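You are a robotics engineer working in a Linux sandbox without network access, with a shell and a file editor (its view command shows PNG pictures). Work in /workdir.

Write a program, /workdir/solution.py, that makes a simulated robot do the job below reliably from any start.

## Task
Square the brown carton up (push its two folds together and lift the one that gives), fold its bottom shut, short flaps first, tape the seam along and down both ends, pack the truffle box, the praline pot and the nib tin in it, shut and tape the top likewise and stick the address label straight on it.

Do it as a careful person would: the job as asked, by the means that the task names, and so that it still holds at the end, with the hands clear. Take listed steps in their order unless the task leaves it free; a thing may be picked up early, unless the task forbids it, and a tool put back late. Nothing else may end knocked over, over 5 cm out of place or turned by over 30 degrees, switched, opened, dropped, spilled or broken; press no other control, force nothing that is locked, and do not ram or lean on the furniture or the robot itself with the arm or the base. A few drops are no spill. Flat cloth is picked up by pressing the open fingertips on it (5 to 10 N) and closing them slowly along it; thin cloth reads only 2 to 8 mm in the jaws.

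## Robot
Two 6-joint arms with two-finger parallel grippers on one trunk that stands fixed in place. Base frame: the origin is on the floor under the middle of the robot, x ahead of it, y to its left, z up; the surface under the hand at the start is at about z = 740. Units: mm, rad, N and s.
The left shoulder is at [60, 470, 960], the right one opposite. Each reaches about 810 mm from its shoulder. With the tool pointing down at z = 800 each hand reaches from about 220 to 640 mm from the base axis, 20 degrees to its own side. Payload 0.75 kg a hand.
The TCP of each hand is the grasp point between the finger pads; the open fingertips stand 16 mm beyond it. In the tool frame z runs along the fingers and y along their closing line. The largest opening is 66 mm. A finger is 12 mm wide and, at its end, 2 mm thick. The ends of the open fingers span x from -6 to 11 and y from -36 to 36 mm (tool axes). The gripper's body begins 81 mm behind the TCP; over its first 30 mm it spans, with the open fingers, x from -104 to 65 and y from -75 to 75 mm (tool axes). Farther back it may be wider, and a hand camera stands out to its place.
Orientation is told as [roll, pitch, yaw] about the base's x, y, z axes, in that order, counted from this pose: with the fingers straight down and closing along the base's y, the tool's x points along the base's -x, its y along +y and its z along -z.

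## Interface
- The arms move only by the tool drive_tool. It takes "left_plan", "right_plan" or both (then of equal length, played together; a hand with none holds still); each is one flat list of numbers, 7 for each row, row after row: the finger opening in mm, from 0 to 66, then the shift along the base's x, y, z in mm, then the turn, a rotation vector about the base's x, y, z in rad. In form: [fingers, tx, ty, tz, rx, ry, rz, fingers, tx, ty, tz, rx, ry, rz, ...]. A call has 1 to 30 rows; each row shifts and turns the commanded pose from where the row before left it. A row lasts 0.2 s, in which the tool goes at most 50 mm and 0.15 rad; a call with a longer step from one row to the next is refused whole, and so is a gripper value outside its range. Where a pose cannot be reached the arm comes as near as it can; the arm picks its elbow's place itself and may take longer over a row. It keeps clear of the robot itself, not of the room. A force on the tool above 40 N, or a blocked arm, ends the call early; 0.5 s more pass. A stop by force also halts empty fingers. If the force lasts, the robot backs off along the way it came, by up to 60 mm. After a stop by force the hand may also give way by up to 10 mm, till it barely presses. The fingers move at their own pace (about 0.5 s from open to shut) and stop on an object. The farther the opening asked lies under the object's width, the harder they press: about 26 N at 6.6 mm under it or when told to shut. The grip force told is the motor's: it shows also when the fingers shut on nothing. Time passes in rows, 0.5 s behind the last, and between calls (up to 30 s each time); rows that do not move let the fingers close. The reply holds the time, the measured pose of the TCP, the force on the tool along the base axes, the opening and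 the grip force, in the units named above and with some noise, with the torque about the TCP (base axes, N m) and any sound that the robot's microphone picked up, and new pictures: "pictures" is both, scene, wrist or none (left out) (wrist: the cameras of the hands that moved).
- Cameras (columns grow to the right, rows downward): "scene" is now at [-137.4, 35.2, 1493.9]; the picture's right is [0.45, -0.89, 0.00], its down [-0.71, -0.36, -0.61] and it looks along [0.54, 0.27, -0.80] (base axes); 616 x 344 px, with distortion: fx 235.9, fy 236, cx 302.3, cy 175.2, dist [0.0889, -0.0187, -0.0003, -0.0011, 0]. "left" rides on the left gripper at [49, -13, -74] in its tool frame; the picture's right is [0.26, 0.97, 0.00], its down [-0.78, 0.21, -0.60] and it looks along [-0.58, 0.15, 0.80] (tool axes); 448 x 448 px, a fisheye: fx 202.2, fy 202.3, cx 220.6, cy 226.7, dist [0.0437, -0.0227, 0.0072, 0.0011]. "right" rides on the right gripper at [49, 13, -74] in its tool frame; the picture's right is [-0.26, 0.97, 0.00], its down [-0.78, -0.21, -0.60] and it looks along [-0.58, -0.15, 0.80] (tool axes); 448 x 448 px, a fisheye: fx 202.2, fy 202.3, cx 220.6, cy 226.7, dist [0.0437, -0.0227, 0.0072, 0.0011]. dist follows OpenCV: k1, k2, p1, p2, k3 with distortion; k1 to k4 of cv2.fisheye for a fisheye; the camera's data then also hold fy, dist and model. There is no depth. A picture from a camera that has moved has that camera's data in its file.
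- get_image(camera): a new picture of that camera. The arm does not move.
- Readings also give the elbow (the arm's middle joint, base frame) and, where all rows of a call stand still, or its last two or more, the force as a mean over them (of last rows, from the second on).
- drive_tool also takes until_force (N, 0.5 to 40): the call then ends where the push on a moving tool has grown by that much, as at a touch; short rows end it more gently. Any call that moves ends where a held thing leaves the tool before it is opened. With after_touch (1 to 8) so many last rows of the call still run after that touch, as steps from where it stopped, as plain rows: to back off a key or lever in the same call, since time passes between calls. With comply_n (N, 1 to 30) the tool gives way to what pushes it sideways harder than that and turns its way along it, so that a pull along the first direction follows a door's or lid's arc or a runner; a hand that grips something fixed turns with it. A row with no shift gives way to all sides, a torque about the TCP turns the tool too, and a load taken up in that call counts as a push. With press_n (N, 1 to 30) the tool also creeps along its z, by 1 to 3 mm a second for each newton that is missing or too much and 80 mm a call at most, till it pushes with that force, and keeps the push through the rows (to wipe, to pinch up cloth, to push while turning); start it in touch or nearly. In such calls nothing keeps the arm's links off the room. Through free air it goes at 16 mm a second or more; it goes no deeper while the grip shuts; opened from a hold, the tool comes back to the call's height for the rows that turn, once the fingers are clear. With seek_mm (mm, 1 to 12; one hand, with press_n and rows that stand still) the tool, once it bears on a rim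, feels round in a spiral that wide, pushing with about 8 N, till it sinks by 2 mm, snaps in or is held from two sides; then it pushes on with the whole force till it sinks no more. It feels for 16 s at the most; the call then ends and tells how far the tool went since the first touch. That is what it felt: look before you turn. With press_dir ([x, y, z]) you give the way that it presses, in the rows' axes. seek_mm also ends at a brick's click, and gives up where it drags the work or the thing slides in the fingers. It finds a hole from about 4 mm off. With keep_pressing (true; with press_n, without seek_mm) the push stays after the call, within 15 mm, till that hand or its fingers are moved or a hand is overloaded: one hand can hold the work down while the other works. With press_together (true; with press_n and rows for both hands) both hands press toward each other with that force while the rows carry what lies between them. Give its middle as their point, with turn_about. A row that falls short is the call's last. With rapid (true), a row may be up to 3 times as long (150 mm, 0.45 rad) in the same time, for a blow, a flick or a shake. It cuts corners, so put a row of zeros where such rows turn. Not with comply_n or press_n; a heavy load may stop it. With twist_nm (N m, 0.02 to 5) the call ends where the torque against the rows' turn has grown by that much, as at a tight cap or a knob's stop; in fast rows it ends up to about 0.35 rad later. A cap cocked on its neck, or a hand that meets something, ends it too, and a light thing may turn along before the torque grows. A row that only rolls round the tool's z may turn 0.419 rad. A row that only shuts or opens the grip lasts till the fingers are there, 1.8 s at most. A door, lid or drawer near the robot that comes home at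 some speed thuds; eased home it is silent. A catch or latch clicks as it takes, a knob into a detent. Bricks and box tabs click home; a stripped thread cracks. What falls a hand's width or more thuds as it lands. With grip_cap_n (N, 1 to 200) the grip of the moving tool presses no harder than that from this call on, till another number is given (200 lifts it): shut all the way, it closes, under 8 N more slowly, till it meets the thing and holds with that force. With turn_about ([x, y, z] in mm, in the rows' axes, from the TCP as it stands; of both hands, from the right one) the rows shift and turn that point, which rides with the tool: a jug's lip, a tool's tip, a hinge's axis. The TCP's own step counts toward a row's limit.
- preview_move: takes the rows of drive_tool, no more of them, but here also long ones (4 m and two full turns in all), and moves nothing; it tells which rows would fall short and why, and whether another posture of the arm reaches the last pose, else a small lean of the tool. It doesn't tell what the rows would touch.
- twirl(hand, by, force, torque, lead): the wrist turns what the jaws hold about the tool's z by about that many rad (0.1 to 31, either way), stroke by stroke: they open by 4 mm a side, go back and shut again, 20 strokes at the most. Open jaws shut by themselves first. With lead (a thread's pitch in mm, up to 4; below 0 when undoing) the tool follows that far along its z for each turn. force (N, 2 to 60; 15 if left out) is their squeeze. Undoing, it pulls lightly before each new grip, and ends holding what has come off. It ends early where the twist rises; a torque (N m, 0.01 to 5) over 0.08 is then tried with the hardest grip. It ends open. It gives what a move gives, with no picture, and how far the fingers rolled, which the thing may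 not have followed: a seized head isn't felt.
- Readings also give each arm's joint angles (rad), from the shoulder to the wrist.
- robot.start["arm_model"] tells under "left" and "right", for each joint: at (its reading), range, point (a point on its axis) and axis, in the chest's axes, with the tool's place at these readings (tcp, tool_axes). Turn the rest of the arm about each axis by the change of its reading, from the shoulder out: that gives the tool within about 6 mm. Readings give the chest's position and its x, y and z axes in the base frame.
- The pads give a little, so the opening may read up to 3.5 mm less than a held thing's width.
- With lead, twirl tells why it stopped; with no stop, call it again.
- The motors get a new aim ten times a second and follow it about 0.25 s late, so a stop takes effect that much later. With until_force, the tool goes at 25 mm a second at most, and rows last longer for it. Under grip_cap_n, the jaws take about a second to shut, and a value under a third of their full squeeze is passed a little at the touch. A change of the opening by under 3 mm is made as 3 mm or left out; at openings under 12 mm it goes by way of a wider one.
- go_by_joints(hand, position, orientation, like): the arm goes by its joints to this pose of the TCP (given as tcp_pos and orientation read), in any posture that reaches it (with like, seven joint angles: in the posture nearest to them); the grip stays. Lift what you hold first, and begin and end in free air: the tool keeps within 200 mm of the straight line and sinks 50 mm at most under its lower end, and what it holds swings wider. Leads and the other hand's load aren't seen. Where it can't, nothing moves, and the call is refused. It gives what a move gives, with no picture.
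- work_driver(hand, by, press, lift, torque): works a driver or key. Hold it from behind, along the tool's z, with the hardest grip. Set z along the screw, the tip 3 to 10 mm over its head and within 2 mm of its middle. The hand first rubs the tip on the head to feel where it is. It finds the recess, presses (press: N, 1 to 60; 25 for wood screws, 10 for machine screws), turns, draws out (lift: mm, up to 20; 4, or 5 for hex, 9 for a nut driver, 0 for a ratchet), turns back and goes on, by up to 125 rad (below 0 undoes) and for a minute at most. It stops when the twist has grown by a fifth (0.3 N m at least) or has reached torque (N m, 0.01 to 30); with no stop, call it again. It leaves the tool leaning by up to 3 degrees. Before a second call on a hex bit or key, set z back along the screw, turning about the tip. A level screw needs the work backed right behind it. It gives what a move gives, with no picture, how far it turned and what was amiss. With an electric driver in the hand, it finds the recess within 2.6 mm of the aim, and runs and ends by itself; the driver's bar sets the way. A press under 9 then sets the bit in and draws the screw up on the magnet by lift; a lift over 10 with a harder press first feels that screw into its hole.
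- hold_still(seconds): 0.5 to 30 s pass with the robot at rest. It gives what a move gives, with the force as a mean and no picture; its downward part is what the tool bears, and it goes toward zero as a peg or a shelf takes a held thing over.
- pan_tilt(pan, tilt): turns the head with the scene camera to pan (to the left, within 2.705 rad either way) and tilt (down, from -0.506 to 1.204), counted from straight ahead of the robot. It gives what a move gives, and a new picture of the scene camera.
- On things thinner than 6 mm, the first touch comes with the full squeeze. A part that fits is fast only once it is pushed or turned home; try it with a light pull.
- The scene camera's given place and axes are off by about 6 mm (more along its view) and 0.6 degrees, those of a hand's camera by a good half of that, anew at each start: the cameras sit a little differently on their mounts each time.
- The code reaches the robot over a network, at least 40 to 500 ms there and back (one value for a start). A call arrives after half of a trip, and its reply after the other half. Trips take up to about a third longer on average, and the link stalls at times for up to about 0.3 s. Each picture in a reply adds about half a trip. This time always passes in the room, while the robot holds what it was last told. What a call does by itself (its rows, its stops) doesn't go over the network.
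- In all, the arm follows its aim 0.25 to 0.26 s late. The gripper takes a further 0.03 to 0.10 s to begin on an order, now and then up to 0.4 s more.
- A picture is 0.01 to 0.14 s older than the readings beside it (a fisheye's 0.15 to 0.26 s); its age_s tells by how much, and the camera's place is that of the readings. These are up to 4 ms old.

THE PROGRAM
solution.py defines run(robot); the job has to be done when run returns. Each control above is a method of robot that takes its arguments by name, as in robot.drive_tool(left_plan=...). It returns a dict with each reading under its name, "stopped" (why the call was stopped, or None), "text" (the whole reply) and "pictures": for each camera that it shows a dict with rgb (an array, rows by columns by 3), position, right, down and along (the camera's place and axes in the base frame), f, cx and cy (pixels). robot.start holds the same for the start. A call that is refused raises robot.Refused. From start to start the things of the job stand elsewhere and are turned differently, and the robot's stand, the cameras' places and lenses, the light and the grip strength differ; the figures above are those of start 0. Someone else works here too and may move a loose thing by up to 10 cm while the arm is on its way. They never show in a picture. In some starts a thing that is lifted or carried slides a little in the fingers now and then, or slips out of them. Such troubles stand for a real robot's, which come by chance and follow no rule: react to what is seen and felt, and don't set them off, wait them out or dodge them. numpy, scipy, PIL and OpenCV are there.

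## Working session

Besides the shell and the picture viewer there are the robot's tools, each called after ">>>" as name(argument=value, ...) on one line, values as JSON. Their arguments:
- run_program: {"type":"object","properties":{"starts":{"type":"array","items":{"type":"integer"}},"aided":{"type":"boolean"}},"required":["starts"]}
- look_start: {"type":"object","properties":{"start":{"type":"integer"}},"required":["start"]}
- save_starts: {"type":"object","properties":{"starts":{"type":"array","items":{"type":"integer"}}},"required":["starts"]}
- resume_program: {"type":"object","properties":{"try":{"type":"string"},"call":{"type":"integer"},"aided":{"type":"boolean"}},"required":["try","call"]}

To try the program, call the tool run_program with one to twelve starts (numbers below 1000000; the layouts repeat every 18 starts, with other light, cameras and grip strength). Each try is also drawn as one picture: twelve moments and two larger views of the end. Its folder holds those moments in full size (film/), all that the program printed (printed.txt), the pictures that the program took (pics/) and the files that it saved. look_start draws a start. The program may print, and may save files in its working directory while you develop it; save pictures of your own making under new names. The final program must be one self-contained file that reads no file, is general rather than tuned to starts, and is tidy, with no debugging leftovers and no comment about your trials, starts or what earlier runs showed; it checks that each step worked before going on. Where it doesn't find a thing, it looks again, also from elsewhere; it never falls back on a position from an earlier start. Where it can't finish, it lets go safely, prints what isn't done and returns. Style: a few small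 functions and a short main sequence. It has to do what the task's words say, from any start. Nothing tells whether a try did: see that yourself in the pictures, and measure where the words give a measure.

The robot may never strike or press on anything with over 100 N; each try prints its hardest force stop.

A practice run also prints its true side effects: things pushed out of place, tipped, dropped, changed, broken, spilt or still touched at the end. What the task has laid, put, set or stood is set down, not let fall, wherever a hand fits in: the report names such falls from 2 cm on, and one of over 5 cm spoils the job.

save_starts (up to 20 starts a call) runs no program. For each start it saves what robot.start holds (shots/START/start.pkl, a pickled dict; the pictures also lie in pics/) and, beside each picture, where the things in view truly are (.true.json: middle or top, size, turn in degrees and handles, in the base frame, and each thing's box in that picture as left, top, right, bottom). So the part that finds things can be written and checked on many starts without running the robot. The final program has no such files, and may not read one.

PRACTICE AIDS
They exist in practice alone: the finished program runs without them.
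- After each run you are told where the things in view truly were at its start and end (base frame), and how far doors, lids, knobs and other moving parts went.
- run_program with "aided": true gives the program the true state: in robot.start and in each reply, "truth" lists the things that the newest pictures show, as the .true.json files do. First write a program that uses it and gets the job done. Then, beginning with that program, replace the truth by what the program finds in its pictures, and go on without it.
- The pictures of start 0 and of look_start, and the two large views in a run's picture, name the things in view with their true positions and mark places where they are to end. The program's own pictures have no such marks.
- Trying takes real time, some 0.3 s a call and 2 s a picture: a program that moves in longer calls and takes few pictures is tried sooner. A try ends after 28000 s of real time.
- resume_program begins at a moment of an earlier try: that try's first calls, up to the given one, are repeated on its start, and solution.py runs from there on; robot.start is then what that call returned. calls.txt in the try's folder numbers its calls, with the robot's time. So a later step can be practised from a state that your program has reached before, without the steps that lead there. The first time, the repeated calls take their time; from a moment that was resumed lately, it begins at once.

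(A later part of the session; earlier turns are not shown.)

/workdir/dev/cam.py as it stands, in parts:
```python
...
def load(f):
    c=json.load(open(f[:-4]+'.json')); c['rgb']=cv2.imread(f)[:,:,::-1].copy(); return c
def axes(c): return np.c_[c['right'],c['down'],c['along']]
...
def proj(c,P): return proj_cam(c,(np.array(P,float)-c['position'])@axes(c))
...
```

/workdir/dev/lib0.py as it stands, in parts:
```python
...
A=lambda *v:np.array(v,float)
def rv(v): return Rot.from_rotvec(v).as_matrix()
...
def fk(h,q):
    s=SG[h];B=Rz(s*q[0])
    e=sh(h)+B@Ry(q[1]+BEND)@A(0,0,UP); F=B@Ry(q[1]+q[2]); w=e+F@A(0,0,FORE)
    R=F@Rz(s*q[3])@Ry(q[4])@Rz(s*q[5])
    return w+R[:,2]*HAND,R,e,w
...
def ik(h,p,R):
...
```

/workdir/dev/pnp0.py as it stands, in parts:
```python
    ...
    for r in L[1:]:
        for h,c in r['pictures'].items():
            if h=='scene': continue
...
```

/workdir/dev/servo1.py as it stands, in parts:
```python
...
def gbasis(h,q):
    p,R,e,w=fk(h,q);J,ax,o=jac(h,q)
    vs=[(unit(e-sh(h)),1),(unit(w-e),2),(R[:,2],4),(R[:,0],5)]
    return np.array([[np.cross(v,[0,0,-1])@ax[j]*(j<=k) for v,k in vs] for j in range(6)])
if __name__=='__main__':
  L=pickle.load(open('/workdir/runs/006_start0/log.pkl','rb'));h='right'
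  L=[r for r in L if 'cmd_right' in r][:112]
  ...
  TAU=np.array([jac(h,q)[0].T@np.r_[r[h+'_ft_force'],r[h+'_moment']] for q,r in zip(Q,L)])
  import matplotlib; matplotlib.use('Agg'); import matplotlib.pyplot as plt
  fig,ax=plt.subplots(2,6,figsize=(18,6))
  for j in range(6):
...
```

```bash
cd /workdir; cat > dev/plot.py <<'EOF'
import numpy as np,cv2
def panel(series,W=300,H=220,title=''):
    im=np.full((H,W,3),255,np.uint8);X=np.concatenate([s[0] for s in series]);Y=np.concatenate([s[1] for s in series])
    x0,x1,y0,y1=X.min(),X.max()+1e-9,Y.min(),Y.max()+1e-9
    f=lambda x,y:(int(10+(x-x0)/(x1-x0)*(W-20)),int(H-16-(y-y0)/(y1-y0)*(H-32)))
    cv2.line(im,f(x0,0),f(x1,0),(200,200,200));cv2.line(im,f(0,y0),f(0,y1),(200,200,200))
    for (x,y),c in zip(series,[(200,0,0),(0,0,220),(0,150,0),(0,150,200),(150,0,150),(0,0,0)]*3):
        for a,b in zip(x,y): cv2.circle(im,f(a,b),2,c,-1)
    cv2.putText(im,'%s y %.3g..%.3g'%(title,y0,y1),(2,11),0,.4,(0,0,0));cv2.putText(im,'x %.3g..%.3g'%(x0,x1),(2,H-3),0,.4,(0,0,0));cv2.rectangle(im,(0,0),(W-1,H-1),(0,0,0))
    return im
EOF
python3 - <<'EOF'
s=open('/workdir/dev/servo1.py').read()
s=s.replace("  import matplotlib; matplotlib.use('Agg'); import matplotlib.pyplot as plt\n  fig,ax=plt.subplots(2,6,figsize=(18,6))","  from plot import panel\n  P=[]")
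s=s[:s.index("    ax[0,j]")]+"""    P.append(np.vstack([panel([(D[k>0,j],e[k>0]*1000),(np.clip(D[k==0,j],-.2,.2),e[k==0]*1000)],W=260),panel([(TAU[:,j],e*1000)],W=260)]))
  cv2.imwrite('/tmp/m.png',np.hstack(P))
"""
open('/workdir/dev/servo1.py','w').write(s)
EOF
python3 dev/servo1.py
```

```text
0 [ 0.    0.    0.    0.   -1.52] res 2.3220497206651483
1 [  0.91  17.5    1.24  -3.43 -13.61] res 3.7679851017223673
2 [ 0.   10.2  10.08  2.78 -4.96] res 5.472684868562141
3 [ 0.    0.    8.84 -1.99 -3.14] res 2.404139169620922
4 [ 0.   -0.   -1.4  -0.73 -3.05] res 3.922131140209691
5 [ 0.    0.    0.   -1.33 -3.44] res 3.4657812742709933
```

View /tmp/m.png

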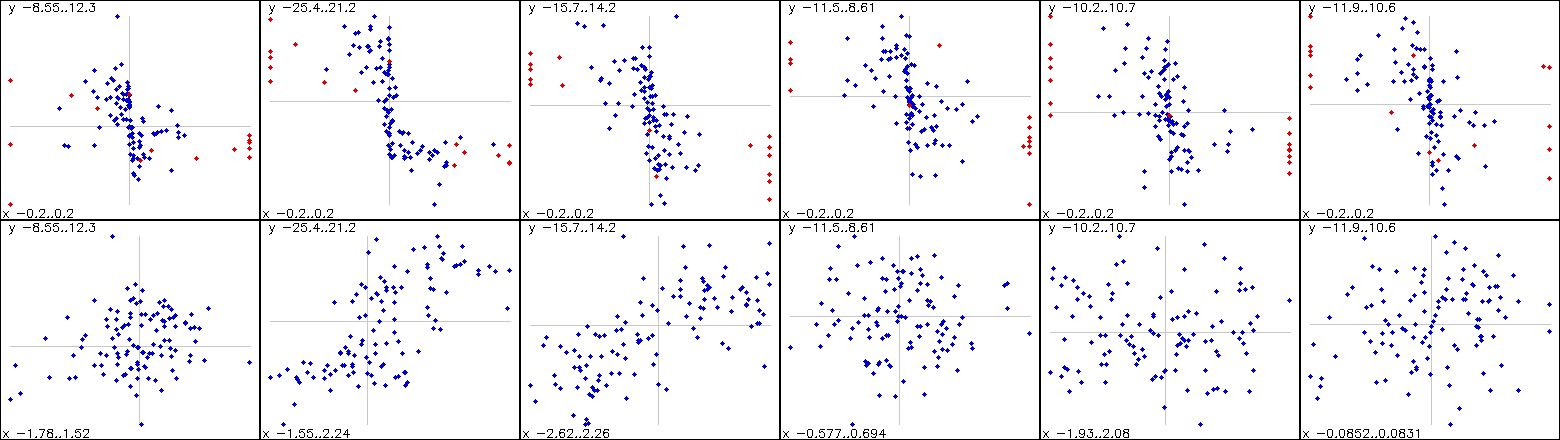

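```bash
cd /workdir; cat > dev/fit1.py <<'EOF'
import sys; sys.path.insert(0,'/workdir/dev')
from cam import *
from lib0 import *
from servo1 import gbasis
np.set_printoptions(precision=2,suppress=True,linewidth=170)
def gn(f,x,sd,c=1.,it=8,w0=1.):
    x0=x.copy()
    for _ in range(it):
        r=f(x);J=np.array([(f(x+np.eye(len(x))[i]*sd[i]*1e-3)-r)/1e-3 for i in range(len(x))]).T
        w=w0/(1+(r/c)**2);H=J.T@(J*w[:,None])+np.eye(len(x));x=x-sd*np.linalg.solve(H,J.T@(w*r)+(x-x0)/sd)
    return x,f(x),sd*np.sqrt(np.diag(np.linalg.inv(H)))
def camof(d,x,g):
    h=d['h'];q=d['qq'];G=d['G']
    dq=x[:6]+A(0,G[1]@[g[0],g[1],g[2],0],G[2]@[0,g[3],g[4],0],G[3,2]*g[5],G[4,2]*g[6],G[5,3]*g[7])
    p,R,_,_=fk(h,q+dq);c=dict(d['c'])
    Rc=d['R'].T@axes(c);pc=d['R'].T@(c['position']-d['p'])
    Rn=R@rv(x[6:9])@Rc;c['position']=p+R@(pc+x[9:12])
    c['right'],c['down'],c['along']=Rn.T
    return c
S=[]
for run in sys.argv[1:]:
  D=pickle.load(open(f'/workdir/runs/{run}/pnp.pkl','rb'))
  for d in D: d['qq']=ik(d['h'],d['p'],d['R'])[0];d['G']=gbasis(d['h'],d['qq'])
  for h in('right','left'): S.append([d for d in D if d['h']==h])
n=len(S)
def f(x):
    m=x[12*n+8:];out=[]
    for i,E in enumerate(S):
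        for d in E:
            P=d['P'].copy();P[:,0]+=np.sign(P[:,0]-480)*np.where(abs(P[:,0]-480)>119,np.where(P[:,1]>-95,m[0],m[1]),0)+np.where(abs(abs(P[:,0]-480)-48)<.01,m[5]*np.sign(P[:,0]-480),0)
            P[:,1]+=np.where(P[:,1]==53,m[2],0)+np.where(P[:,1]==-313,m[3],0)+np.where(P[:,1]==-316,m[4],0)+np.where(P[:,1]==-95,m[6],0)
            out.append(((proj(camof(d,x[12*i:12*i+12],x[12*n:]),P)-d['uv'])*d['n']).sum(1))
    return np.concatenate(out)
sd=np.r_[np.tile([.04]*6+[.004]*3+[2]*3,n),[.02]*8,[1.5]*7]
x,r,e=gn(f,np.zeros(len(sd)),sd,c=1,it=7,w0=.3)
print('rms',r.std(),np.median(abs(r)))
for i in range(n): print(S[i][0]['h'],np.degrees(x[12*i:12*i+9]),x[12*i+9:12*i+12],list(np.round(x[12*i:12*i+6],4).tolist()))
print('sd',np.degrees(e[:9]),e[9:12]);print('g mrad',x[12*n:12*n+8]*1000,e[12*n:12*n+8]*1000,'model',x[12*n+8:])
EOF
python3 dev/fit1.py 005_start0 005_start16
```

```text
rms 0.6724696220729406 0.3774817488876125
right [ 1.15  1.17 -0.51 -4.79  1.04 -1.   -0.08 -0.01 -0.08] [-2.67  5.05  2.48] [0.0201, 0.0204, -0.009, -0.0836, 0.0182, -0.0175]
left [ 0.36  1.14 -0.05  0.97 -2.52  2.42  0.43 -0.05 -0.05] [ 1.98  2.14 -5.29] [0.0064, 0.0199, -0.0009, 0.0169, -0.044, 0.0422]
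right [-0.55  0.59 -0.19 -0.71  2.47 -3.41  0.12 -0.02 -0.01] [1.35 0.03 0.55] [-0.0095, 0.0102, -0.0033, -0.0123, 0.0431, -0.0595]
left [ 0.21  1.51 -1.13 -1.81  2.5  -1.83 -0.33  0.22  0.04] [-3.21 -1.09  2.6 ] [0.0036, 0.0263, -0.0197, -0.0315, 0.0436, -0.0319]
sd [0.03 0.21 0.18 0.02 0.05 0.23 0.06 0.06 0.23] [0.35 0.38 0.45]
g mrad [-7.29 -3.58 -2.63 -8.02  3.39 -2.97 -2.95  0.95] [0.75 3.42 1.49 3.18 1.65 0.79 0.69 1.05] model [ 2.33  1.71 -1.46 -2.17 -2.6   0.61 -1.88]
```

```bash
cd /workdir
cat > dev/lib1.py <<'EOF'
import numpy as np, cv2, json, pickle
from scipy.spatial.transform import Rotation as Rot
np.set_printoptions(precision=2,suppress=True,linewidth=200)
R0=np.diag([-1.,1,-1])
A=lambda *v:np.array(v,float)
X,Y,Z=np.eye(3)
rad=np.radians
def rv(v): return Rot.from_rotvec(v).as_matrix()
def lg(R): return Rot.from_matrix(R).as_rotvec()
def Rx(a): c,s=np.cos(a),np.sin(a); return np.array([[1,0,0],[0,c,-s],[0,s,c]])
def Ry(a): c,s=np.cos(a),np.sin(a); return np.array([[c,0,s],[0,1,0],[-s,0,c]])
def Rz(a): c,s=np.cos(a),np.sin(a); return np.array([[c,-s,0],[s,c,0],[0,0,1]])
def rpy(r,p,y): return Rz(y)@Ry(p)@Rx(r)@R0
def to_rpy(R): return Rot.from_matrix(R@R0).as_euler('xyz')
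def unit(v): v=np.array(v,float); return v/np.linalg.norm(v)
def frame(z,y=None,x=None):
    z=unit(z)
    if y is None: y=np.cross(z,x)
    y=np.array(y,float);y=unit(y-z*(y@z))
    return np.c_[np.cross(y,z),y,z]
def lean(az,tilt,roll=0):
    "tool pointing down, tipped by tilt toward azimuth az (deg); roll 0: closing line level, hand camera underneath"
    return Rz(rad(az))@Ry(-rad(tilt))@R0@Rz(rad(roll))
SG={'left':-1,'right':1}
UP,BEND,FORE,HAND=305.9,0.1961,300.,200.
LO=A(-3.054,-1.815,0.25,-3.054,-1.832,-3.054);HI=A(3.054,1.2217,3.106,3.054,2.199,3.054)
def sh(h): return A(60,-470*SG[h],960)
def fk(h,q):
    s=SG[h];B=Rz(s*q[0])
    e=sh(h)+(B@Ry(q[1]+BEND))[:,2]*UP; F=B@Ry(q[1]+q[2]); w=e+F[:,2]*FORE
    R=F@Rz(s*q[3])@Ry(q[4])@Rz(s*q[5])
    return w+R[:,2]*HAND,R,e,w
def wrap(a): return (a+np.pi)%(2*np.pi)-np.pi
def ik(h,p,R,near=None):
    s=SG[h];w=np.array(p,float)-R[:,2]*HAND-sh(h);d=np.linalg.norm(w)
    az=np.arctan2(w[1],w[0]);el=np.arccos(w[2]/d);d=min(d,UP+FORE-.01)
    q2=el-np.arccos((UP**2+d*d-FORE**2)/(2*UP*d))-BEND
    q3=np.pi-np.arccos((UP**2+FORE**2-d*d)/(2*UP*FORE))+BEND
    M=(Rz(az)@Ry(q2+q3)).T@R
    a,b,c=np.arctan2(M[1,2],M[0,2]),np.arccos(np.clip(M[2,2],-1,1)),np.arctan2(M[2,1],-M[2,0])
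    Q=[A(s*az,q2,q3,s*a,b,s*c),A(s*az,q2,q3,wrap(s*a+np.pi),-b,wrap(s*c+np.pi))]
    if near is None: return Q[0]
    return min((near+wrap(q-near) for q in Q),key=lambda q:abs(q-near).sum())
def margin(q): return float(np.min(np.minimum(q-LO,HI-q)))
def qof(r,h): return np.delete(np.array(r[h+'_joint angles'],float),2)
def levers(q):
    a,b=np.sin(q[1]+BEND),np.sin(q[1]+q[2]);cb=np.cos(q[1]+q[2])
    t=np.sin(q[4])*np.cos(q[3])*cb+np.cos(q[4])*b
    return a,b,t,-np.sin(q[4])*np.sin(q[3])*b,np.cos(q[4])*np.cos(q[3])*b+np.sin(q[4])*cb
def flex(q):
    a,b,t,r,w=levers(q); return A(0,-7.3*a-3.6*b-2.6*t,-8*b+3.4*t,-3*r,-3*w,0)/1000
def sag(q):
    a,b,t,r,w=levers(q); return A(0,a+17.5*b+1.2*t,10.2*b+10*t,9*r,0,0)/1000
FRIC=A(1.5,13,5,3,3,3)/1000
CAL0={'right':A(0.0201,0.0204,-0.009,-0.0836,0.0182,-0.0175),'left':A(0.0064,0.0199,-0.0009,0.0169,-0.044,0.0422)}
LOG=open('log.txt','w') if __name__!='lib1' else None
def say(*a): print(*a,file=LOG,flush=True)
class Arm:
    def __init__(s,h,r,off):
        s.h=h;s.off=off;s.dir=np.zeros(6);s.w=float(r[h+'_width']);s.read(r);s.sync()
        if r['time_s']==0: s.cmd=fk(h,s.qr)[:2]
    def read(s,r):
        h=s.h;s.qr=ik(h,r[h+'_tcp_pos'],rpy(*r[h+'_orientation']),qof(r,h));s.q=s.qr+s.off+flex(s.qr)
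        s.p,s.R=fk(h,s.q)[:2];s.F=A(*r[h+'_ft_force']);s.M=A(*r[h+'_moment']);s.width=r[h+'_width']
    def sync(s,measured=False):
        s.aim=s.q.copy();s.cmd=fk(s.h,s.qr if measured else s.qr-sag(s.qr)+FRIC*s.dir)[:2]
    @property
    def goal(s): return fk(s.h,s.aim)[:2]
    def row(s,q):
        s.dir=np.clip(s.dir+(q-s.aim)/.003,-1,1);s.aim=q
        p,R=fk(s.h,q-s.off-flex(q)-sag(q)+FRIC*s.dir)[:2]
        d=np.r_[p-s.cmd[0],lg(R@s.cmd[1].T)];d/=max(1,np.linalg.norm(d[:3])/49.5,np.linalg.norm(d[3:])/.149)
        s.cmd=(s.cmd[0]+d[:3],rv(d[3:])@s.cmd[1]);return [s.w,*d]
def truth_line(r):
    T={t['name'].replace('brown carton','bc'):t for t in r.get('truth') or []};o=[]
    for n,t in T.items():
        if 'now' in t: o.append('%s=%.0f'%(''.join(w[0] for w in n.split()[1:]),t['now']))
    for n in WATCH:
        if n in T: t=T[n];o.append('%s %s y%.0f t%s'%(n,np.array(t.get('centre',t.get('top'))).astype(int),t['yaw'],t.get('tilt','')))
    return ' '.join(o)
WATCH=['bc','bc inside']
class Bot:
    def __init__(s,robot,cal=CAL0):
        s.r=robot;s.last=dict(robot.start);s.log=[s.last];s.T={}
        s.arm={h:Arm(h,robot.start,cal[h]) for h in SG};s.L,s.R=s.arm['left'],s.arm['right'];s.n0=0
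        for t in robot.start.get('truth') or []: s.T[t['name']]=t
    def keep(s,r):
        r=dict(r);s.last=r;s.log.append(r)
        for h,a in s.arm.items():
            if h+'_tcp_pos' in r: a.read(r);r['q_'+h]=a.q
        for t in r.get('truth') or []: s.T[t['name']]=t
        for l in r['text'].split('\n'):
            if not l.startswith(('left_','right_','time_s','chest','head pan','stops so','left joints','right joints','pictures')) and l: say('   >>',l[:230])
        return r
    def save(s): pickle.dump(s.log,open('log.pkl','wb'))
    def look(s,cam='scene',tag=''):
        s.keep(s.r.get_image(camera=cam));s.last['tag']=tag;say(len(s.log)-1,'look',cam,tag,truth_line(s.last));return s.last
    def go(s,v=30,wr=0.11,hold=0,tag='',joints=False,**kw):
        "targets: (p,R[,width]) or a list of them"
        tg={h:kw.pop(h) for h in SG if h in kw};tg={h:t if isinstance(t,list) else [t] for h,t in tg.items()}
        rows={h:[] for h in tg};bad={}
        for k in range(len(next(iter(tg.values())))):
            seg={};n=1
            for h,t in tg.items():
                a=s.arm[h];p0,Ra=a.goal;dp=np.array(t[k][0],float)-p0;dr=lg(t[k][1]@Ra.T)
                if len(t[k])>2: a.w=t[k][2]
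                seg[h]=(p0,Ra,dp,dr,a.aim.copy(),ik(h,t[k][0],t[k][1]));n=max(n,int(np.ceil(max(np.linalg.norm(dp)/v,np.linalg.norm(dr)/wr)-1e-6)))
                if joints: n=max(n,int(np.ceil(np.linalg.norm(seg[h][5]-a.aim)/wr)))
            for h,(p0,Ra,dp,dr,qa,qb) in seg.items():
                a=s.arm[h]
                for i in range(1,n+1):
                    q=qa+(qb-qa)*i/n if joints else ik(h,p0+dp*i/n,rv(dr*i/n)@Ra,a.aim)
                    if margin(q-a.off)<0: bad[h]=q
                    rows[h].append(a.row(q))
        if bad: say('!! limits',bad)
        for h in tg: rows[h]+=[[s.arm[h].w]+[0]*6]*hold
        N=len(rows[h])
        for i in range(0,N,30):
            k=dict(kw)
            if i+30<N: k.pop('pictures',None)
            r=s.keep(s.r.drive_tool(**{h+'_plan':[float(x) for r in rows[h][i:i+30] for x in r] for h in tg},**k));r['tag']=tag
            cut=r['stopped'] or 'out of reach' in r['text']
            if cut: break
        o=''
        for h in tg:
            a=s.arm[h];p,R=a.goal
            o+=' %s %s e%s %.1fd F%s w%.1f'%(h[0].upper(),np.round(a.p).astype(int),np.round(a.p-p,1),np.degrees(np.linalg.norm(lg(a.R@R.T))),np.round(a.F).astype(int),a.width)
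            if cut or 'press_n' in kw: a.sync(True)
        say(len(s.log)-1,tag,'t%.0f'%r['time_s'],o,'|',truth_line(r) if kw.get('pictures') else '');return r
    def grip(s,h,w,n=4,**kw): return s.go(**{h:(*s.arm[h].goal,w)},hold=n-1,**kw)
    def rel(s,h,d,**kw): p,R=s.arm[h].goal;return s.go(**{h:(p+d,R)},**kw)
def run(robot):
    b=Bot(robot)
    try: main(b)
    except Exception:
        import traceback;say(traceback.format_exc())
    b.save()
EOF
cat > dev/mk.sh <<'EOF'
#!/bin/bash
cat /workdir/dev/lib1.py - > /workdir/solution.py
EOF
chmod +x dev/mk.sh
cat > dev/show.py <<'EOF'
# show.py run [cam] [idx...] : montage of logged pictures (scene cropped round the work)
import sys,glob,pickle,cv2,numpy as np
sys.path.insert(0,'/workdir/dev')
from cam import proj
import os
run=sorted(glob.glob('/workdir/runs/*'+sys.argv[1]+'*'))[-1] if sys.argv[1]!='-' else sorted(glob.glob('/workdir/runs/*'))[-1]
cams=sys.argv[2].split(',') if len(sys.argv)>2 else ['scene'];idx=[int(a) for a in sys.argv[3:]]
L=pickle.load(open(run+'/log.pkl','rb'));ims=[];S=int(os.environ.get('S',390));W=int(os.environ.get('W',85))
for i,r in enumerate(L):
    if (idx and i not in idx) or (not idx and i==0): continue
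    for cam in cams:
        c=(r.get('pictures') or {}).get(cam)
        if c is None: continue
        im=c['rgb'][:,:,::-1]
        if cam=='scene':
            u=proj(c,eval(os.environ.get('C','[400,-120,850]')));im=cv2.getRectSubPix(np.ascontiguousarray(im),(2*W,2*W),(float(u[0]),float(u[1])))
        im=cv2.resize(im,(S,S),interpolation=cv2.INTER_CUBIC);cv2.putText(im,'%d %s %s'%(i,cam[0],r.get('tag','')),(3,14),0,.5,(0,255,255),1);ims.append(im)
cols=min(len(ims),int(os.environ.get('N',4)))
while len(ims)%cols: ims.append(ims[0]*0)
cv2.imwrite('/tmp/m.png',np.vstack([np.hstack(ims[i:i+cols]) for i in range(0,len(ims),cols)]))
EOF
dev/mk.sh <<'EOF'
def tip(p,R): return (A(*p)-16*R[:,2],R)
def main(b):
    b.r.pan_tilt(pan=-0.2,tilt=0.95)
    D=lean(0,0)
    b.go(right=(A(440,-205,830),lean(0,0,90),66),left=(A(330,150,950),lean(-55,20),0),tag='over')
    b.go(right=(A(440,-205,775),lean(0,0,90)),v=15,hold=2)
    b.go(right=(A(440,-205,765),lean(0,0,90)),v=4,hold=2)
    b.go(right=(A(345,-225,765),lean(0,0,90)),v=15,tag='drag',pictures='scene')
    b.go(right=(A(345,-225,850),lean(0,0,90),0),pictures='scene')
    t=b.T['brown carton back wall'];c=A(*t['pivot']);say(t)
    u=unit((A(*t['centre'])-c)*A(1,1,0));c[2]=740
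    RL=lean(-90,30);RR=lean(90,30)
    lf=c+u*370;hinge=c+u*150+2*Z
    b.go(right=tip(c-u*20+Z*50,RR),left=tip(lf+u*15+Z*60,RL),tag='near')
    b.go(right=tip(c-u*15+Z*3,RR),left=tip(lf+u*12+Z*2,RL),v=10,hold=2,pictures='both')
    b.go(right=tip(c+u*1+Z*3,RR),left=tip(lf-u*2+Z*2,RL),v=4,hold=2,pictures='both',tag='squeeze')
    for a in(5,10,20,35,50,70,90,100):
        b.go(right=tip(hinge-u*147*np.cos(rad(a))+Z*(147*np.sin(rad(a))-4),RR),v=6,pictures='scene',tag='a%d'%a)
    b.go(right=tip(hinge-u*100+Z*147,RR),v=15,pictures='scene',tag='off')
    b.r.hold_still(seconds=5);b.look()
EOF
```

```text
(no output)
```

>>> run_program(starts=[0], aided=true)

```text
start 0: the program ran to its end; ended at 30 s after 20 calls; force stops 0; side effects: none; picture: runs/007_start0/film.png
truly, at the start (base frame, mm): truffle box middle [578.0, 88.0, 757.0], turned 3.0 degrees; brown carton inside top [438.0, -55.0, 818.0], turned -90.0 degrees; praline pot middle [405.0, 134.0, 773.0], turned 6.0 degrees; nib tin middle [380.0, 346.0, 776.0], turned 5.0 degrees; address label middle [615.0, 200.0, 815.0], turned -90.0 degrees; brown carton left bottom flap middle [398.0, -20.0, 748.0], turned to 0.0 degrees (shut 90.0, open 0.0); brown carton front bottom flap middle [394.0, -55.0, 742.0], turned to 0.0 degrees (shut 90.0, open 0.0); brown carton back bottom flap middle [394.0, -205.0, 751.0], turned to 0.0 degrees (shut 90.0, open 0.0); brown carton left wall middle [480.0, -20.0, 748.0], turned to 2.0 degrees (shut 90.0, open 0.0); brown carton back wall middle [480.0, -205.0, 751.0], turned to 178.0 degrees (shut 90.0, open 0.0); brown carton left top flap middle [562.0, -20.0, 748.0], turned to 0.0 degrees (shut 90.0, open 0.0); brown carton front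 top flap middle [566.0, -55.0, 742.0], turned to 0.0 degrees (shut 90.0, open 0.0)
truly, at the end (base frame, mm): brown carton middle [476.0, -59.0, 742.0], turned -91.0 degrees; truffle box middle [578.0, 88.0, 757.0], turned 3.0 degrees; brown carton inside top [434.0, -58.0, 818.0], turned -91.0 degrees; praline pot middle [405.0, 134.0, 773.0], turned 6.0 degrees; nib tin middle [380.0, 346.0, 776.0], turned 5.0 degrees; address label middle [615.0, 200.0, 815.0], turned -90.0 degrees; brown carton back bottom flap middle [386.0, -207.0, 751.0], turned to 0.4 degrees (shut 90.0, open 0.0); brown carton back wall middle [472.0, -209.0, 751.0], turned to 178.0 degrees (shut 90.0, open 0.0); brown carton back top flap middle [559.0, -211.0, 751.0], turned to 0.0 degrees (shut 90.0, open 0.0); brown carton left bottom flap middle [394.0, -22.0, 748.0], turned to -0.0 degrees (shut 90.0, open 0.0); brown carton left wall middle [477.0, -24.0, 748.0], turned to 2.0 degrees (shut 90.0, open 0.0); red tape gun middle [504.0, -466.0, 769.0], turned 10.0 degrees; brown carton front bottom flap middle [389.0, -57.0, 742.0], turned to 0.0 degrees (shut 90.0, open 0.0); brown carton left top flap middle [559.0, -26.0, 748.0], turned to -0.0 degrees (shut 90.0, open 0.0); brown carton front top flap middle [562.0, -61.0, 742.0], turned to 0.0 degrees (shut 90.0, open 0.0); label feeder middle [641.0, 200.0, 777.0], turned -90.0 degrees
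truly, parts that move: brown carton left bottom flap turns from 90 (shut) to 0 (open) degrees: 0 at the start, 0 to 0 on the way, -0 at the end; brown carton front bottom flap turns from 90 (shut) to 0 (open) degrees: 0 at the start, 0 to 0 on the way, 0 at the end; brown carton back bottom flap turns from 90 (shut) to 0 (open) degrees: 0 at the start, 0 to 0.4 on the way, 0.4 at the end; brown carton left wall turns from 90 (shut) to 0 (open) degrees: 2 at the start, 2 to 2 on the way, 2 at the end; brown carton back wall turns from 90 (shut) to 0 (open) degrees: 178 at the start, 178 to 178 on the way, 178 at the end; brown carton left top flap turns from 90 (shut) to 0 (open) degrees: 0 at the start, 0 to 0 on the way, -0 at the end; brown carton front top flap turns from 90 (shut) to 0 (open) degrees: 0 at the start, 0 to 0 on the way, 0 at the end; brown carton back top flap turns from 90 (shut) to 0 (open) degrees: 0 at the start, 0 to 0 on the way, 0 at the end
```

```bash
cd /workdir; cat $(ls -d runs/* | tail -1)/log.txt; python3 dev/show.py - scene
```

```text
1 over t5  L [331 149 959] e[ 1.  -1.4  9.1] 1.4d F[ 1 -1  2] w0.0 R [ 440 -205  838] e[-0.4 -0.3  7.8] 1.3d F[-2 -1  2] w66.0 | 
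2  t7  R [ 439 -206  780] e[-1.5 -1.2  4.9] 1.2d F[-2  0  2] w66.0 | 
3  t8  R [ 438 -206  770] e[-1.6 -1.3  5.2] 1.1d F[-1 -2  3] w66.0 | 
4 drag t10  R [ 347 -225  772] e[ 1.9 -0.1  6.8] 1.4d F[ 4  3 -5] w66.0 | bbf=0 bw=178 fbf=0 lbf=-0 btf=0 lw=2 ftf=0 ltf=-0 bc inside [434 -58 818] y-91 t
5  t12  R [ 346 -227  859] e[ 1.5 -1.8  9.4] 1.8d F[ 0  0 -4] w0.0 | bbf=0 bw=178 fbf=0 lbf=-0 btf=0 lw=2 ftf=0 ltf=-0 bc inside [434 -58 818] y-91 t
{'name': 'brown carton back wall', 'centre': [472.0, -209.0, 751.0], 'moves': 'turns', 'axis': [-1.0, 0.02, 0.0], 'pivot': [470.0, -319.0, 749.0], 'now': 178.0, 'shut_open': [90.0, 0.0]}
!! limits {'right': array([0.06, 0.52, 1.85, 0.71, 0.88, 4.28])}
   >> right hand out of reach, approached as far as the arm can: row 12 (row 12: joint 6 at its end (1 is at the shoulder); short by 3.0 mm and 0.052 rad)
6 near t15  L [390 118 900] e[-87.3  44.5  86.1] 21.1d F[-6  4  1] w0.0 R [ 394 -276  838] e[-75.6  71.4  34.2] 109.1d F[-5 -2  1] w0.0 | 
!! limits {'right': array([0.07, 0.63, 1.84, 0.78, 0.79, 4.19])}
   >> right hand out of reach, approached as far as the arm can: row 1 (row 1: joint 6 at its end (1 is at the shoulder); short by 7.0 mm and 0.087 rad)
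7  t15  L [400 112 898] e[-77.3  41.1 142.6] 19.5d F[-5  5  1] w0.0 R [ 396 -277  837] e[-73.7  65.1  80.6] 107.7d F[-2 -1  2] w0.0 | bbf=0 bw=178 btf=0 lbf=-0 lw=2 fbf=0 ltf=-0 bc [476 -59 742] y-91 t0 bc inside [434 -58 818] y-91 t
!! limits {'right': array([0.11, 0.64, 1.84, 0.79, 0.78, 4.21])}
   >> right hand out of reach, approached as far as the arm can: row 3 (row 3: joint 6 at its end (1 is at the shoulder); short by 3.0 mm and 0.052 rad)
8 squeeze t17  L [410 103 896] e[-66.6  46.  140.1] 18.3d F[-6  5  0] w0.0 R [ 403 -280  836] e[-67.3  45.8  78.8] 104.8d F[ 0 -1  2] w0.0 | bbf=0 bw=178 btf=0 lbf=-0 lw=2 fbf=0 ltf=-0 bc [476 -59 742] y-91 t0 bc inside [434 -58 818] y-91 t
!! limits {'right': array([0.11, 0.62, 1.84, 0.78, 0.79, 4.24])}
   >> right hand out of reach, approached as far as the arm can: row 1 (row 1: joint 6 at its end (1 is at the shoulder); short by 7.0 mm and 0.087 rad)
9 a5 t17  R [ 405 -281  835] e[-65.5  42.2  70.4] 103.5d F[1 0 2] w0.0 | bbf=0 bw=178 btf=0 lbf=-0 lw=2 fbf=0 ltf=-0 bc [476 -59 742] y-91 t0 bc inside [434 -58 818] y-91 t
!! limits {'right': array([0.12, 0.59, 1.84, 0.76, 0.81, 4.27])}
   >> right hand out of reach, approached as far as the arm can: row 1 (row 1: joint 6 at its end (1 is at the shoulder); short by 8.0 mm and 0.087 rad)
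10 a10 t18  R [ 405 -282  834] e[-65.   39.6  57. ] 102.9d F[-1  0  2] w0.0 | bbf=0 bw=178 btf=0 lbf=-0 lw=2 fbf=0 ltf=-0 bc [476 -59 742] y-91 t0 bc inside [434 -58 818] y-91 t
!! limits {'right': array([0.13, 0.53, 1.83, 0.72, 0.85, 4.34])}
   >> right hand out of reach, approached as far as the arm can: row 1 (row 1: joint 6 at its end (1 is at the shoulder); short by 8.0 mm and 0.087 rad)
11 a20 t19  R [ 407 -283  834] e[-63.3  31.7  31.5] 101.7d F[2 0 2] w0.0 | bbf=0 bw=178 btf=0 lbf=-0 lw=2 fbf=0 ltf=-0 bc [476 -59 742] y-91 t0 bc inside [434 -58 818] y-91 t
!! limits {'right': array([0.17, 0.46, 1.81, 0.68, 0.9 , 4.45])}
   >> right hand out of reach, approached as far as the arm can: row 1 (row 1: joint 6 at its end (1 is at the shoulder); short by 8.0 mm and 0.087 rad)
12 a35 t20  R [ 407 -284  833] e[-63.4  13.3  -3.2] 101.1d F[ 0 -1  1] w0.0 | bbf=0 bw=178 btf=0 lbf=-0 lw=2 fbf=0 ltf=-0 bc [476 -59 742] y-91 t0 bc inside [434 -58 818] y-91 t
!! limits {'right': array([0.24, 0.42, 1.76, 0.65, 0.94, 4.56])}
   >> right hand out of reach, approached as far as the arm can: row 1 (row 1: joint 6 at its end (1 is at the shoulder); short by 8.0 mm and 0.087 rad)
13 a50 t21  R [ 409 -285  834] e[-62.2 -13.8 -30.9] 99.9d F[2 0 2] w0.0 | bbf=0 bw=178 btf=0 lbf=-0 lw=2 fbf=0 ltf=-0 bc [476 -59 742] y-91 t0 bc inside [434 -58 818] y-91 t
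!! limits {'right': array([0.33, 0.41, 1.67, 0.61, 0.97, 4.71])}
   >> right hand out of reach, approached as far as the arm can: row 1 (row 1: joint 6 at its end (1 is at the shoulder); short by 12.0 mm and 0.087 rad)
14 a70 t22  R [ 410 -285  834] e[-62.  -57.8 -55.9] 99.0d F[0 1 3] w0.0 | bbf=0 bw=178 btf=0 lbf=-0 lw=2 fbf=0 ltf=-0 bc [476 -59 742] y-91 t0 bc inside [434 -58 818] y-91 t
!! limits {'right': array([0.44, 0.46, 1.57, 0.58, 0.97, 4.85])}
   >> right hand out of reach, approached as far as the arm can: row 1 (row 1: joint 6 at its end (1 is at the shoulder); short by 12.0 mm and 0.07 rad)
15 a90 t22  R [ 410 -284  834] e[ -62.5 -106.6  -64.9] 98.4d F[2 1 1] w0.0 | bbf=0 bw=178 btf=0 lbf=-0 lw=2 fbf=0 ltf=-0 bc [476 -59 742] y-91 t0 bc inside [434 -58 818] y-91 t
!! limits {'right': array([0.49, 0.5 , 1.51, 0.57, 0.96, 4.91])}
   >> right hand out of reach, approached as far as the arm can: row 1 (row 1: joint 6 at its end (1 is at the shoulder); short by 11.0 mm and 0.052 rad)
16 a100 t23  R [ 411 -284  834] e[ -62.3 -132.3  -62.2] 97.7d F[-2  0  1] w0.0 | bbf=0 bw=178 btf=0 lbf=-0 lw=2 fbf=0 ltf=-0 bc [476 -59 742] y-91 t0 bc inside [434 -58 818] y-91 t
!! limits {'right': array([0.22, 0.35, 1.73, 0.61, 1.03, 4.62])}
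   >> right hand out of reach, approached as far as the arm can: row 1 (row 1: joint 6 at its end (1 is at the shoulder); short by 11.0 mm and 0.105 rad)
17 off t24  R [ 411 -284  834] e[-60.1  -6.9 -68.4] 97.7d F[-2 -1  0] w0.0 | bbf=0 bw=178 btf=0 lbf=-0 lw=2 fbf=0 ltf=-0 bc [476 -59 742] y-91 t0 bc inside [434 -58 818] y-91 t
   >> taken
18 look scene  bbf=0 bw=178 btf=0 lbf=-0 lw=2 fbf=0 ltf=-0 bc [476 -59 742] y-91 t0 bc inside [434 -58 818] y-91 t
```

```bash
cd /workdir; python3 - <<'EOF'
s=open('dev/lib1.py').read()
s=s.replace("        if r['time_s']==0: s.cmd=fk(h,s.qr)[:2]\n","")
s=s.replace("if bad: say('!! limits',bad)","if bad: raise RuntimeError('limits %s %s'%(tag,bad))")
open('dev/lib1.py','w').write(s)
EOF
cat > dev/e1.py <<'EOF'
def tip(p,R): return (A(*p)-16*R[:,2],R)
def main(b):
    b.r.pan_tilt(pan=-0.2,tilt=0.95)
    D=lean(90,0,90)
    b.go(right=(A(460,-180,830),D,66),left=(A(330,150,950),lean(-55,20),0),tag='over',joints=True)
    b.go(right=(A(460,-180,775),D),v=15,hold=2)
    b.go(right=(A(460,-180,765),D),v=4,hold=2)
    b.go(right=(A(365,-200,765),D),v=15,tag='drag')
    b.go(right=(A(365,-200,850),D,0),pictures='scene')
    t=b.T['brown carton back wall'];c=A(*t['pivot']);say(t)
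    u=unit((A(*t['centre'])-c)*A(1,1,0));c[2]=740
    RL=lean(-90,30);RR=lean(90,30)
    lf=c+u*370;hinge=c+u*150+2*Z
    b.go(right=tip(c-u*20+Z*50,RR),left=tip(lf+u*15+Z*60,RL),tag='near',joints=True)
    b.go(right=tip(c-u*15+Z*3,RR),left=tip(lf+u*12+Z*2,RL),v=10,hold=2,pictures='both')
    b.go(right=tip(c+u*1+Z*3,RR),left=tip(lf-u*2+Z*2,RL),v=4,hold=2,pictures='both',tag='squeeze')
    for a in(5,10,20,35,50,70,90,100):
        b.go(right=tip(hinge-u*147*np.cos(rad(a))+Z*(147*np.sin(rad(a))-4),RR),v=6,pictures='scene',tag='a%d'%a)
    b.go(right=tip(hinge-u*100+Z*147,RR),v=15,pictures='scene',tag='off')
    b.r.hold_still(seconds=5);b.look()
EOF
dev/mk.sh < dev/e1.py
```

```text
(no output)
```

>>> run_program(starts=[0], aided=true)

```text
start 0: the program ran to its end; ended at 45 s after 20 calls; force stops 1, the hardest at 51 N; side effects: order jar is still touched; picture: runs/008_start0/film.png
truly, at the start (base frame, mm): truffle box middle [578.0, 88.0, 757.0], turned 3.0 degrees; brown carton inside top [438.0, -55.0, 818.0], turned -90.0 degrees; praline pot middle [405.0, 134.0, 773.0], turned 6.0 degrees; nib tin middle [380.0, 346.0, 776.0], turned 5.0 degrees; address label middle [615.0, 200.0, 815.0], turned -90.0 degrees; brown carton left bottom flap middle [398.0, -20.0, 748.0], turned to 0.0 degrees (shut 90.0, open 0.0); brown carton front bottom flap middle [394.0, -55.0, 742.0], turned to 0.0 degrees (shut 90.0, open 0.0); brown carton back bottom flap middle [394.0, -205.0, 751.0], turned to 0.0 degrees (shut 90.0, open 0.0); brown carton left wall middle [480.0, -20.0, 748.0], turned to 2.0 degrees (shut 90.0, open 0.0); brown carton back wall middle [480.0, -205.0, 751.0], turned to 178.0 degrees (shut 90.0, open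 0.0); brown carton left top flap middle [562.0, -20.0, 748.0], turned to 0.0 degrees (shut 90.0, open 0.0); brown carton front top flap middle [566.0, -55.0, 742.0], turned to 0.0 degrees (shut 90.0, open 0.0)
truly, at the end (base frame, mm): brown carton middle [397.0, -75.0, 742.0], turned -91.0 degrees; truffle box middle [578.0, 88.0, 757.0], turned 3.0 degrees; brown carton inside top [355.0, -75.0, 818.0], turned -91.0 degrees; praline pot middle [416.0, 122.0, 773.0], turned 8.0 degrees; nib tin middle [380.0, 346.0, 776.0], turned 5.0 degrees; address label middle [615.0, 200.0, 815.0], turned -90.0 degrees; brown carton left wall middle [397.0, -40.0, 748.0], turned to 2.0 degrees (shut 90.0, open 0.0); brown carton left top flap middle [480.0, -41.0, 748.0], turned to 0.0 degrees (shut 90.0, open 0.0); brown carton left bottom flap middle [315.0, -39.0, 748.0], turned to 0.0 degrees (shut 90.0, open 0.0); brown carton front top flap middle [483.0, -76.0, 742.0], turned to 0.0 degrees (shut 90.0, open 0.0); brown carton front bottom flap middle [310.0, -74.0, 742.0], turned to 0.0 degrees (shut 90.0, open 0.0); brown carton right wall middle [395.0, -260.0, 744.0], turned to 2.0 degrees (shut 90.0, open 0.0); brown carton back wall middle [395.0, -225.0, 751.0], turned to 178.0 degrees (shut 90.0, open 0.0); brown carton right top flap middle [477.0, -261.0, 744.0], turned to 0.0 degrees (shut 90.0, open 0.0); brown carton right bottom flap middle [313.0, -259.0, 744.0], turned to -0.0 degrees (shut 90.0, open 0.0); brown carton back top flap middle [482.0, -226.0, 751.0], turned to -0.0 degrees (shut 90.0, open 0.0)
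truly, parts that move: brown carton left bottom flap turns from 90 (shut) to 0 (open) degrees: 0 at the start, 0 to 0 on the way, 0 at the end; brown carton front bottom flap turns from 90 (shut) to 0 (open) degrees: 0 at the start, 0 to 0 on the way, 0 at the end; brown carton back bottom flap turns from 90 (shut) to 0 (open) degrees: 0 at the start, 0 to 0 on the way, 0 at the end; brown carton left wall turns from 90 (shut) to 0 (open) degrees: 2 at the start, 2 to 2 on the way, 2 at the end; brown carton back wall turns from 90 (shut) to 0 (open) degrees: 178 at the start, 178 to 178 on the way, 178 at the end; brown carton left top flap turns from 90 (shut) to 0 (open) degrees: 0 at the start, 0 to 0 on the way, 0 at the end; brown carton front top flap turns from 90 (shut) to 0 (open) degrees: 0 at the start, 0 to 0 on the way, 0 at the end; brown carton back top flap turns from 90 (shut) to 0 (open) degrees: 0 at the start, 0 to 0 on the way, -0 at the end
```

```bash
cd /workdir; cat $(ls -d runs/* | tail -1)/log.txt; S=300 python3 dev/show.py - scene
```

```text
1 over t5  L [331 148 951] e[ 1.2 -2.4  1.4] 0.7d F[ 6 -6 -1] w0.0 R [ 460 -180  828] e[-0.1  0.5 -1.9] 0.5d F[0 0 2] w66.0 | 
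2  t7  R [ 459 -179  770] e[-0.8  1.1 -5. ] 0.4d F[0 0 1] w66.0 | 
3  t8  R [ 461 -177  769] e[0.7 2.6 3.6] 0.6d F[-5 -5 16] w65.3 | 
4 drag t10  R [ 374 -198  768] e[9.4 1.8 3.2] 1.4d F[5 3 2] w66.0 | 
5  t11  R [ 366 -201  847] e[ 0.9 -0.7 -2.8] 0.5d F[ 0  0 -4] w0.0 | bw=178 bbf=0 btf=-0 fbf=0 lw=2 lbf=0 ftf=0 ltf=0 bc inside [355 -76 818] y-91 t
{'name': 'brown carton back wall', 'centre': [395.0, -226.0, 751.0], 'moves': 'turns', 'axis': [-1.0, 0.01, 0.0], 'pivot': [394.0, -336.0, 749.0], 'now': 178.0, 'shut_open': [90.0, 0.0]}
6 near t18  L [397  56 809] e[-0.7 -0.8 -5.1] 0.6d F[-5  4  3] w0.0 R [ 394 -363  801] e[-0.1  0.5 -2.7] 0.5d F[ 6  0 -4] w0.0 | 
7  t20  L [407  45 772] e[ 9.8 -8.8 16.3] 2.5d F[-3  4 22] w0.0 R [ 392 -361  756] e[-2.4 -1.7 -0.4] 0.8d F[-17  -8  32] w0.0 | lw=2 rw=2 ltf=0 rbf=-0 rtf=0 lbf=0 bw=178 ftf=0 bbf=0 btf=-0 bc [397 -76 742] y-91 t0 bc inside [355 -76 818] y-91 t
   >> stopped in row 4 (right hand): the force on the tool passed its limit at 51 N (the readings are from after the stop); the commanded pose is now the measured one
8 squeeze t22  L [412  40 773] e[14.5  0.1 16.8] 3.1d F[ 3 -3  2] w0.0 R [ 393 -360  757] e[ -1.1 -16.9  -0. ] 1.3d F[-9 -6 14] w0.0 | lw=2 rw=2 ltf=0 rbf=-0 rtf=0 lbf=0 bw=178 ftf=0 bbf=0 btf=-0 bc [397 -76 742] y-91 t0 bc inside [355 -76 818] y-91 t
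9 a5 t23  R [ 398 -343  768] e[ 3.9 -2.3  3.2] 0.8d F[ 0  0 -4] w0.0 | rw=2 lw=2 rtf=0 bw=178 ltf=0 rbf=-0 lbf=0 btf=-0 bbf=0 ftf=0 bc [397 -75 742] y-91 t0 bc inside [355 -75 818] y-91 t
10 a10 t24  R [ 399 -340  782] e[ 4.7 -1.   4.2] 0.8d F[ 2  0 -5] w0.0 | rw=2 lw=2 rtf=0 bw=178 ltf=0 rbf=-0 lbf=0 btf=-0 bbf=0 ftf=0 bc [397 -75 742] y-91 t0 bc inside [355 -75 818] y-91 t
11 a20 t26  R [ 397 -333  806] e[ 3.1 -0.4  3.5] 0.8d F[ 1 -1 -5] w0.0 | lw=2 rw=2 ltf=0 bw=178 rtf=0 rbf=-0 lbf=0 btf=-0 ftf=0 bbf=0 bc [397 -75 742] y-91 t0 bc inside [355 -75 818] y-91 t
12 a35 t28  R [ 397 -315  840] e[ 2.7 -0.4  3.7] 0.8d F[ 0  0 -6] w0.0 | lw=2 rw=2 ltf=0 bw=178 lbf=0 rtf=0 rbf=-0 ftf=0 btf=-0 bbf=0 bc [397 -75 742] y-91 t0 bc inside [355 -75 818] y-91 t
13 a50 t30  R [ 398 -289  869] e[ 3.7 -0.3  4.4] 1.0d F[ 0  0 -4] w0.0 | lw=2 ltf=0 rw=2 lbf=0 bw=178 ftf=0 rtf=0 rbf=-0 btf=-0 fbf=0 bc [397 -75 742] y-91 t0 bc inside [355 -75 818] y-91 t
14 a70 t32  R [ 398 -245  895] e[ 3.6 -0.3  5. ] 0.8d F[ 1  0 -5] w0.0 | lw=2 ltf=0 lbf=0 bw=178 ftf=0 rw=2 fbf=0 btf=-0 bbf=0 rtf=0 bc [397 -75 742] y-91 t0 bc inside [355 -75 818] y-91 t
15 a90 t35  R [ 399 -195  903] e[ 3.3 -0.6  4.3] 1.0d F[-4 -3  1] w0.0 | lw=2 ltf=0 lbf=0 ftf=0 bw=178 fbf=0 rw=2 btf=-0 bbf=0 rtf=0 bc [397 -75 742] y-91 t0 bc inside [355 -75 818] y-91 t
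16 a100 t36  R [ 399 -169  900] e[ 3.3 -0.2  3.8] 0.7d F[-6 -4  1] w0.0 | lw=2 ltf=0 lbf=0 ftf=0 fbf=0 bw=178 btf=-0 rw=2 bbf=0 rtf=0 bc [397 -75 742] y-91 t0 bc inside [355 -75 818] y-91 t
17 off t39  R [ 397 -295  907] e[ 2.2 -0.8  4.3] 1.1d F[ 8  1 -2] w0.0 | lw=2 ltf=0 lbf=0 ftf=0 fbf=0 rw=2 bw=178 rtf=0 rbf=-0 btf=-0 bc [397 -75 742] y-91 t0 bc inside [355 -75 818] y-91 t
   >> taken
18 look scene  lw=2 ltf=0 lbf=0 ftf=0 fbf=0 rw=2 bw=178 rtf=0 rbf=-0 btf=-0 bc [397 -75 742] y-91 t0 bc inside [355 -75 818] y-91 t
```

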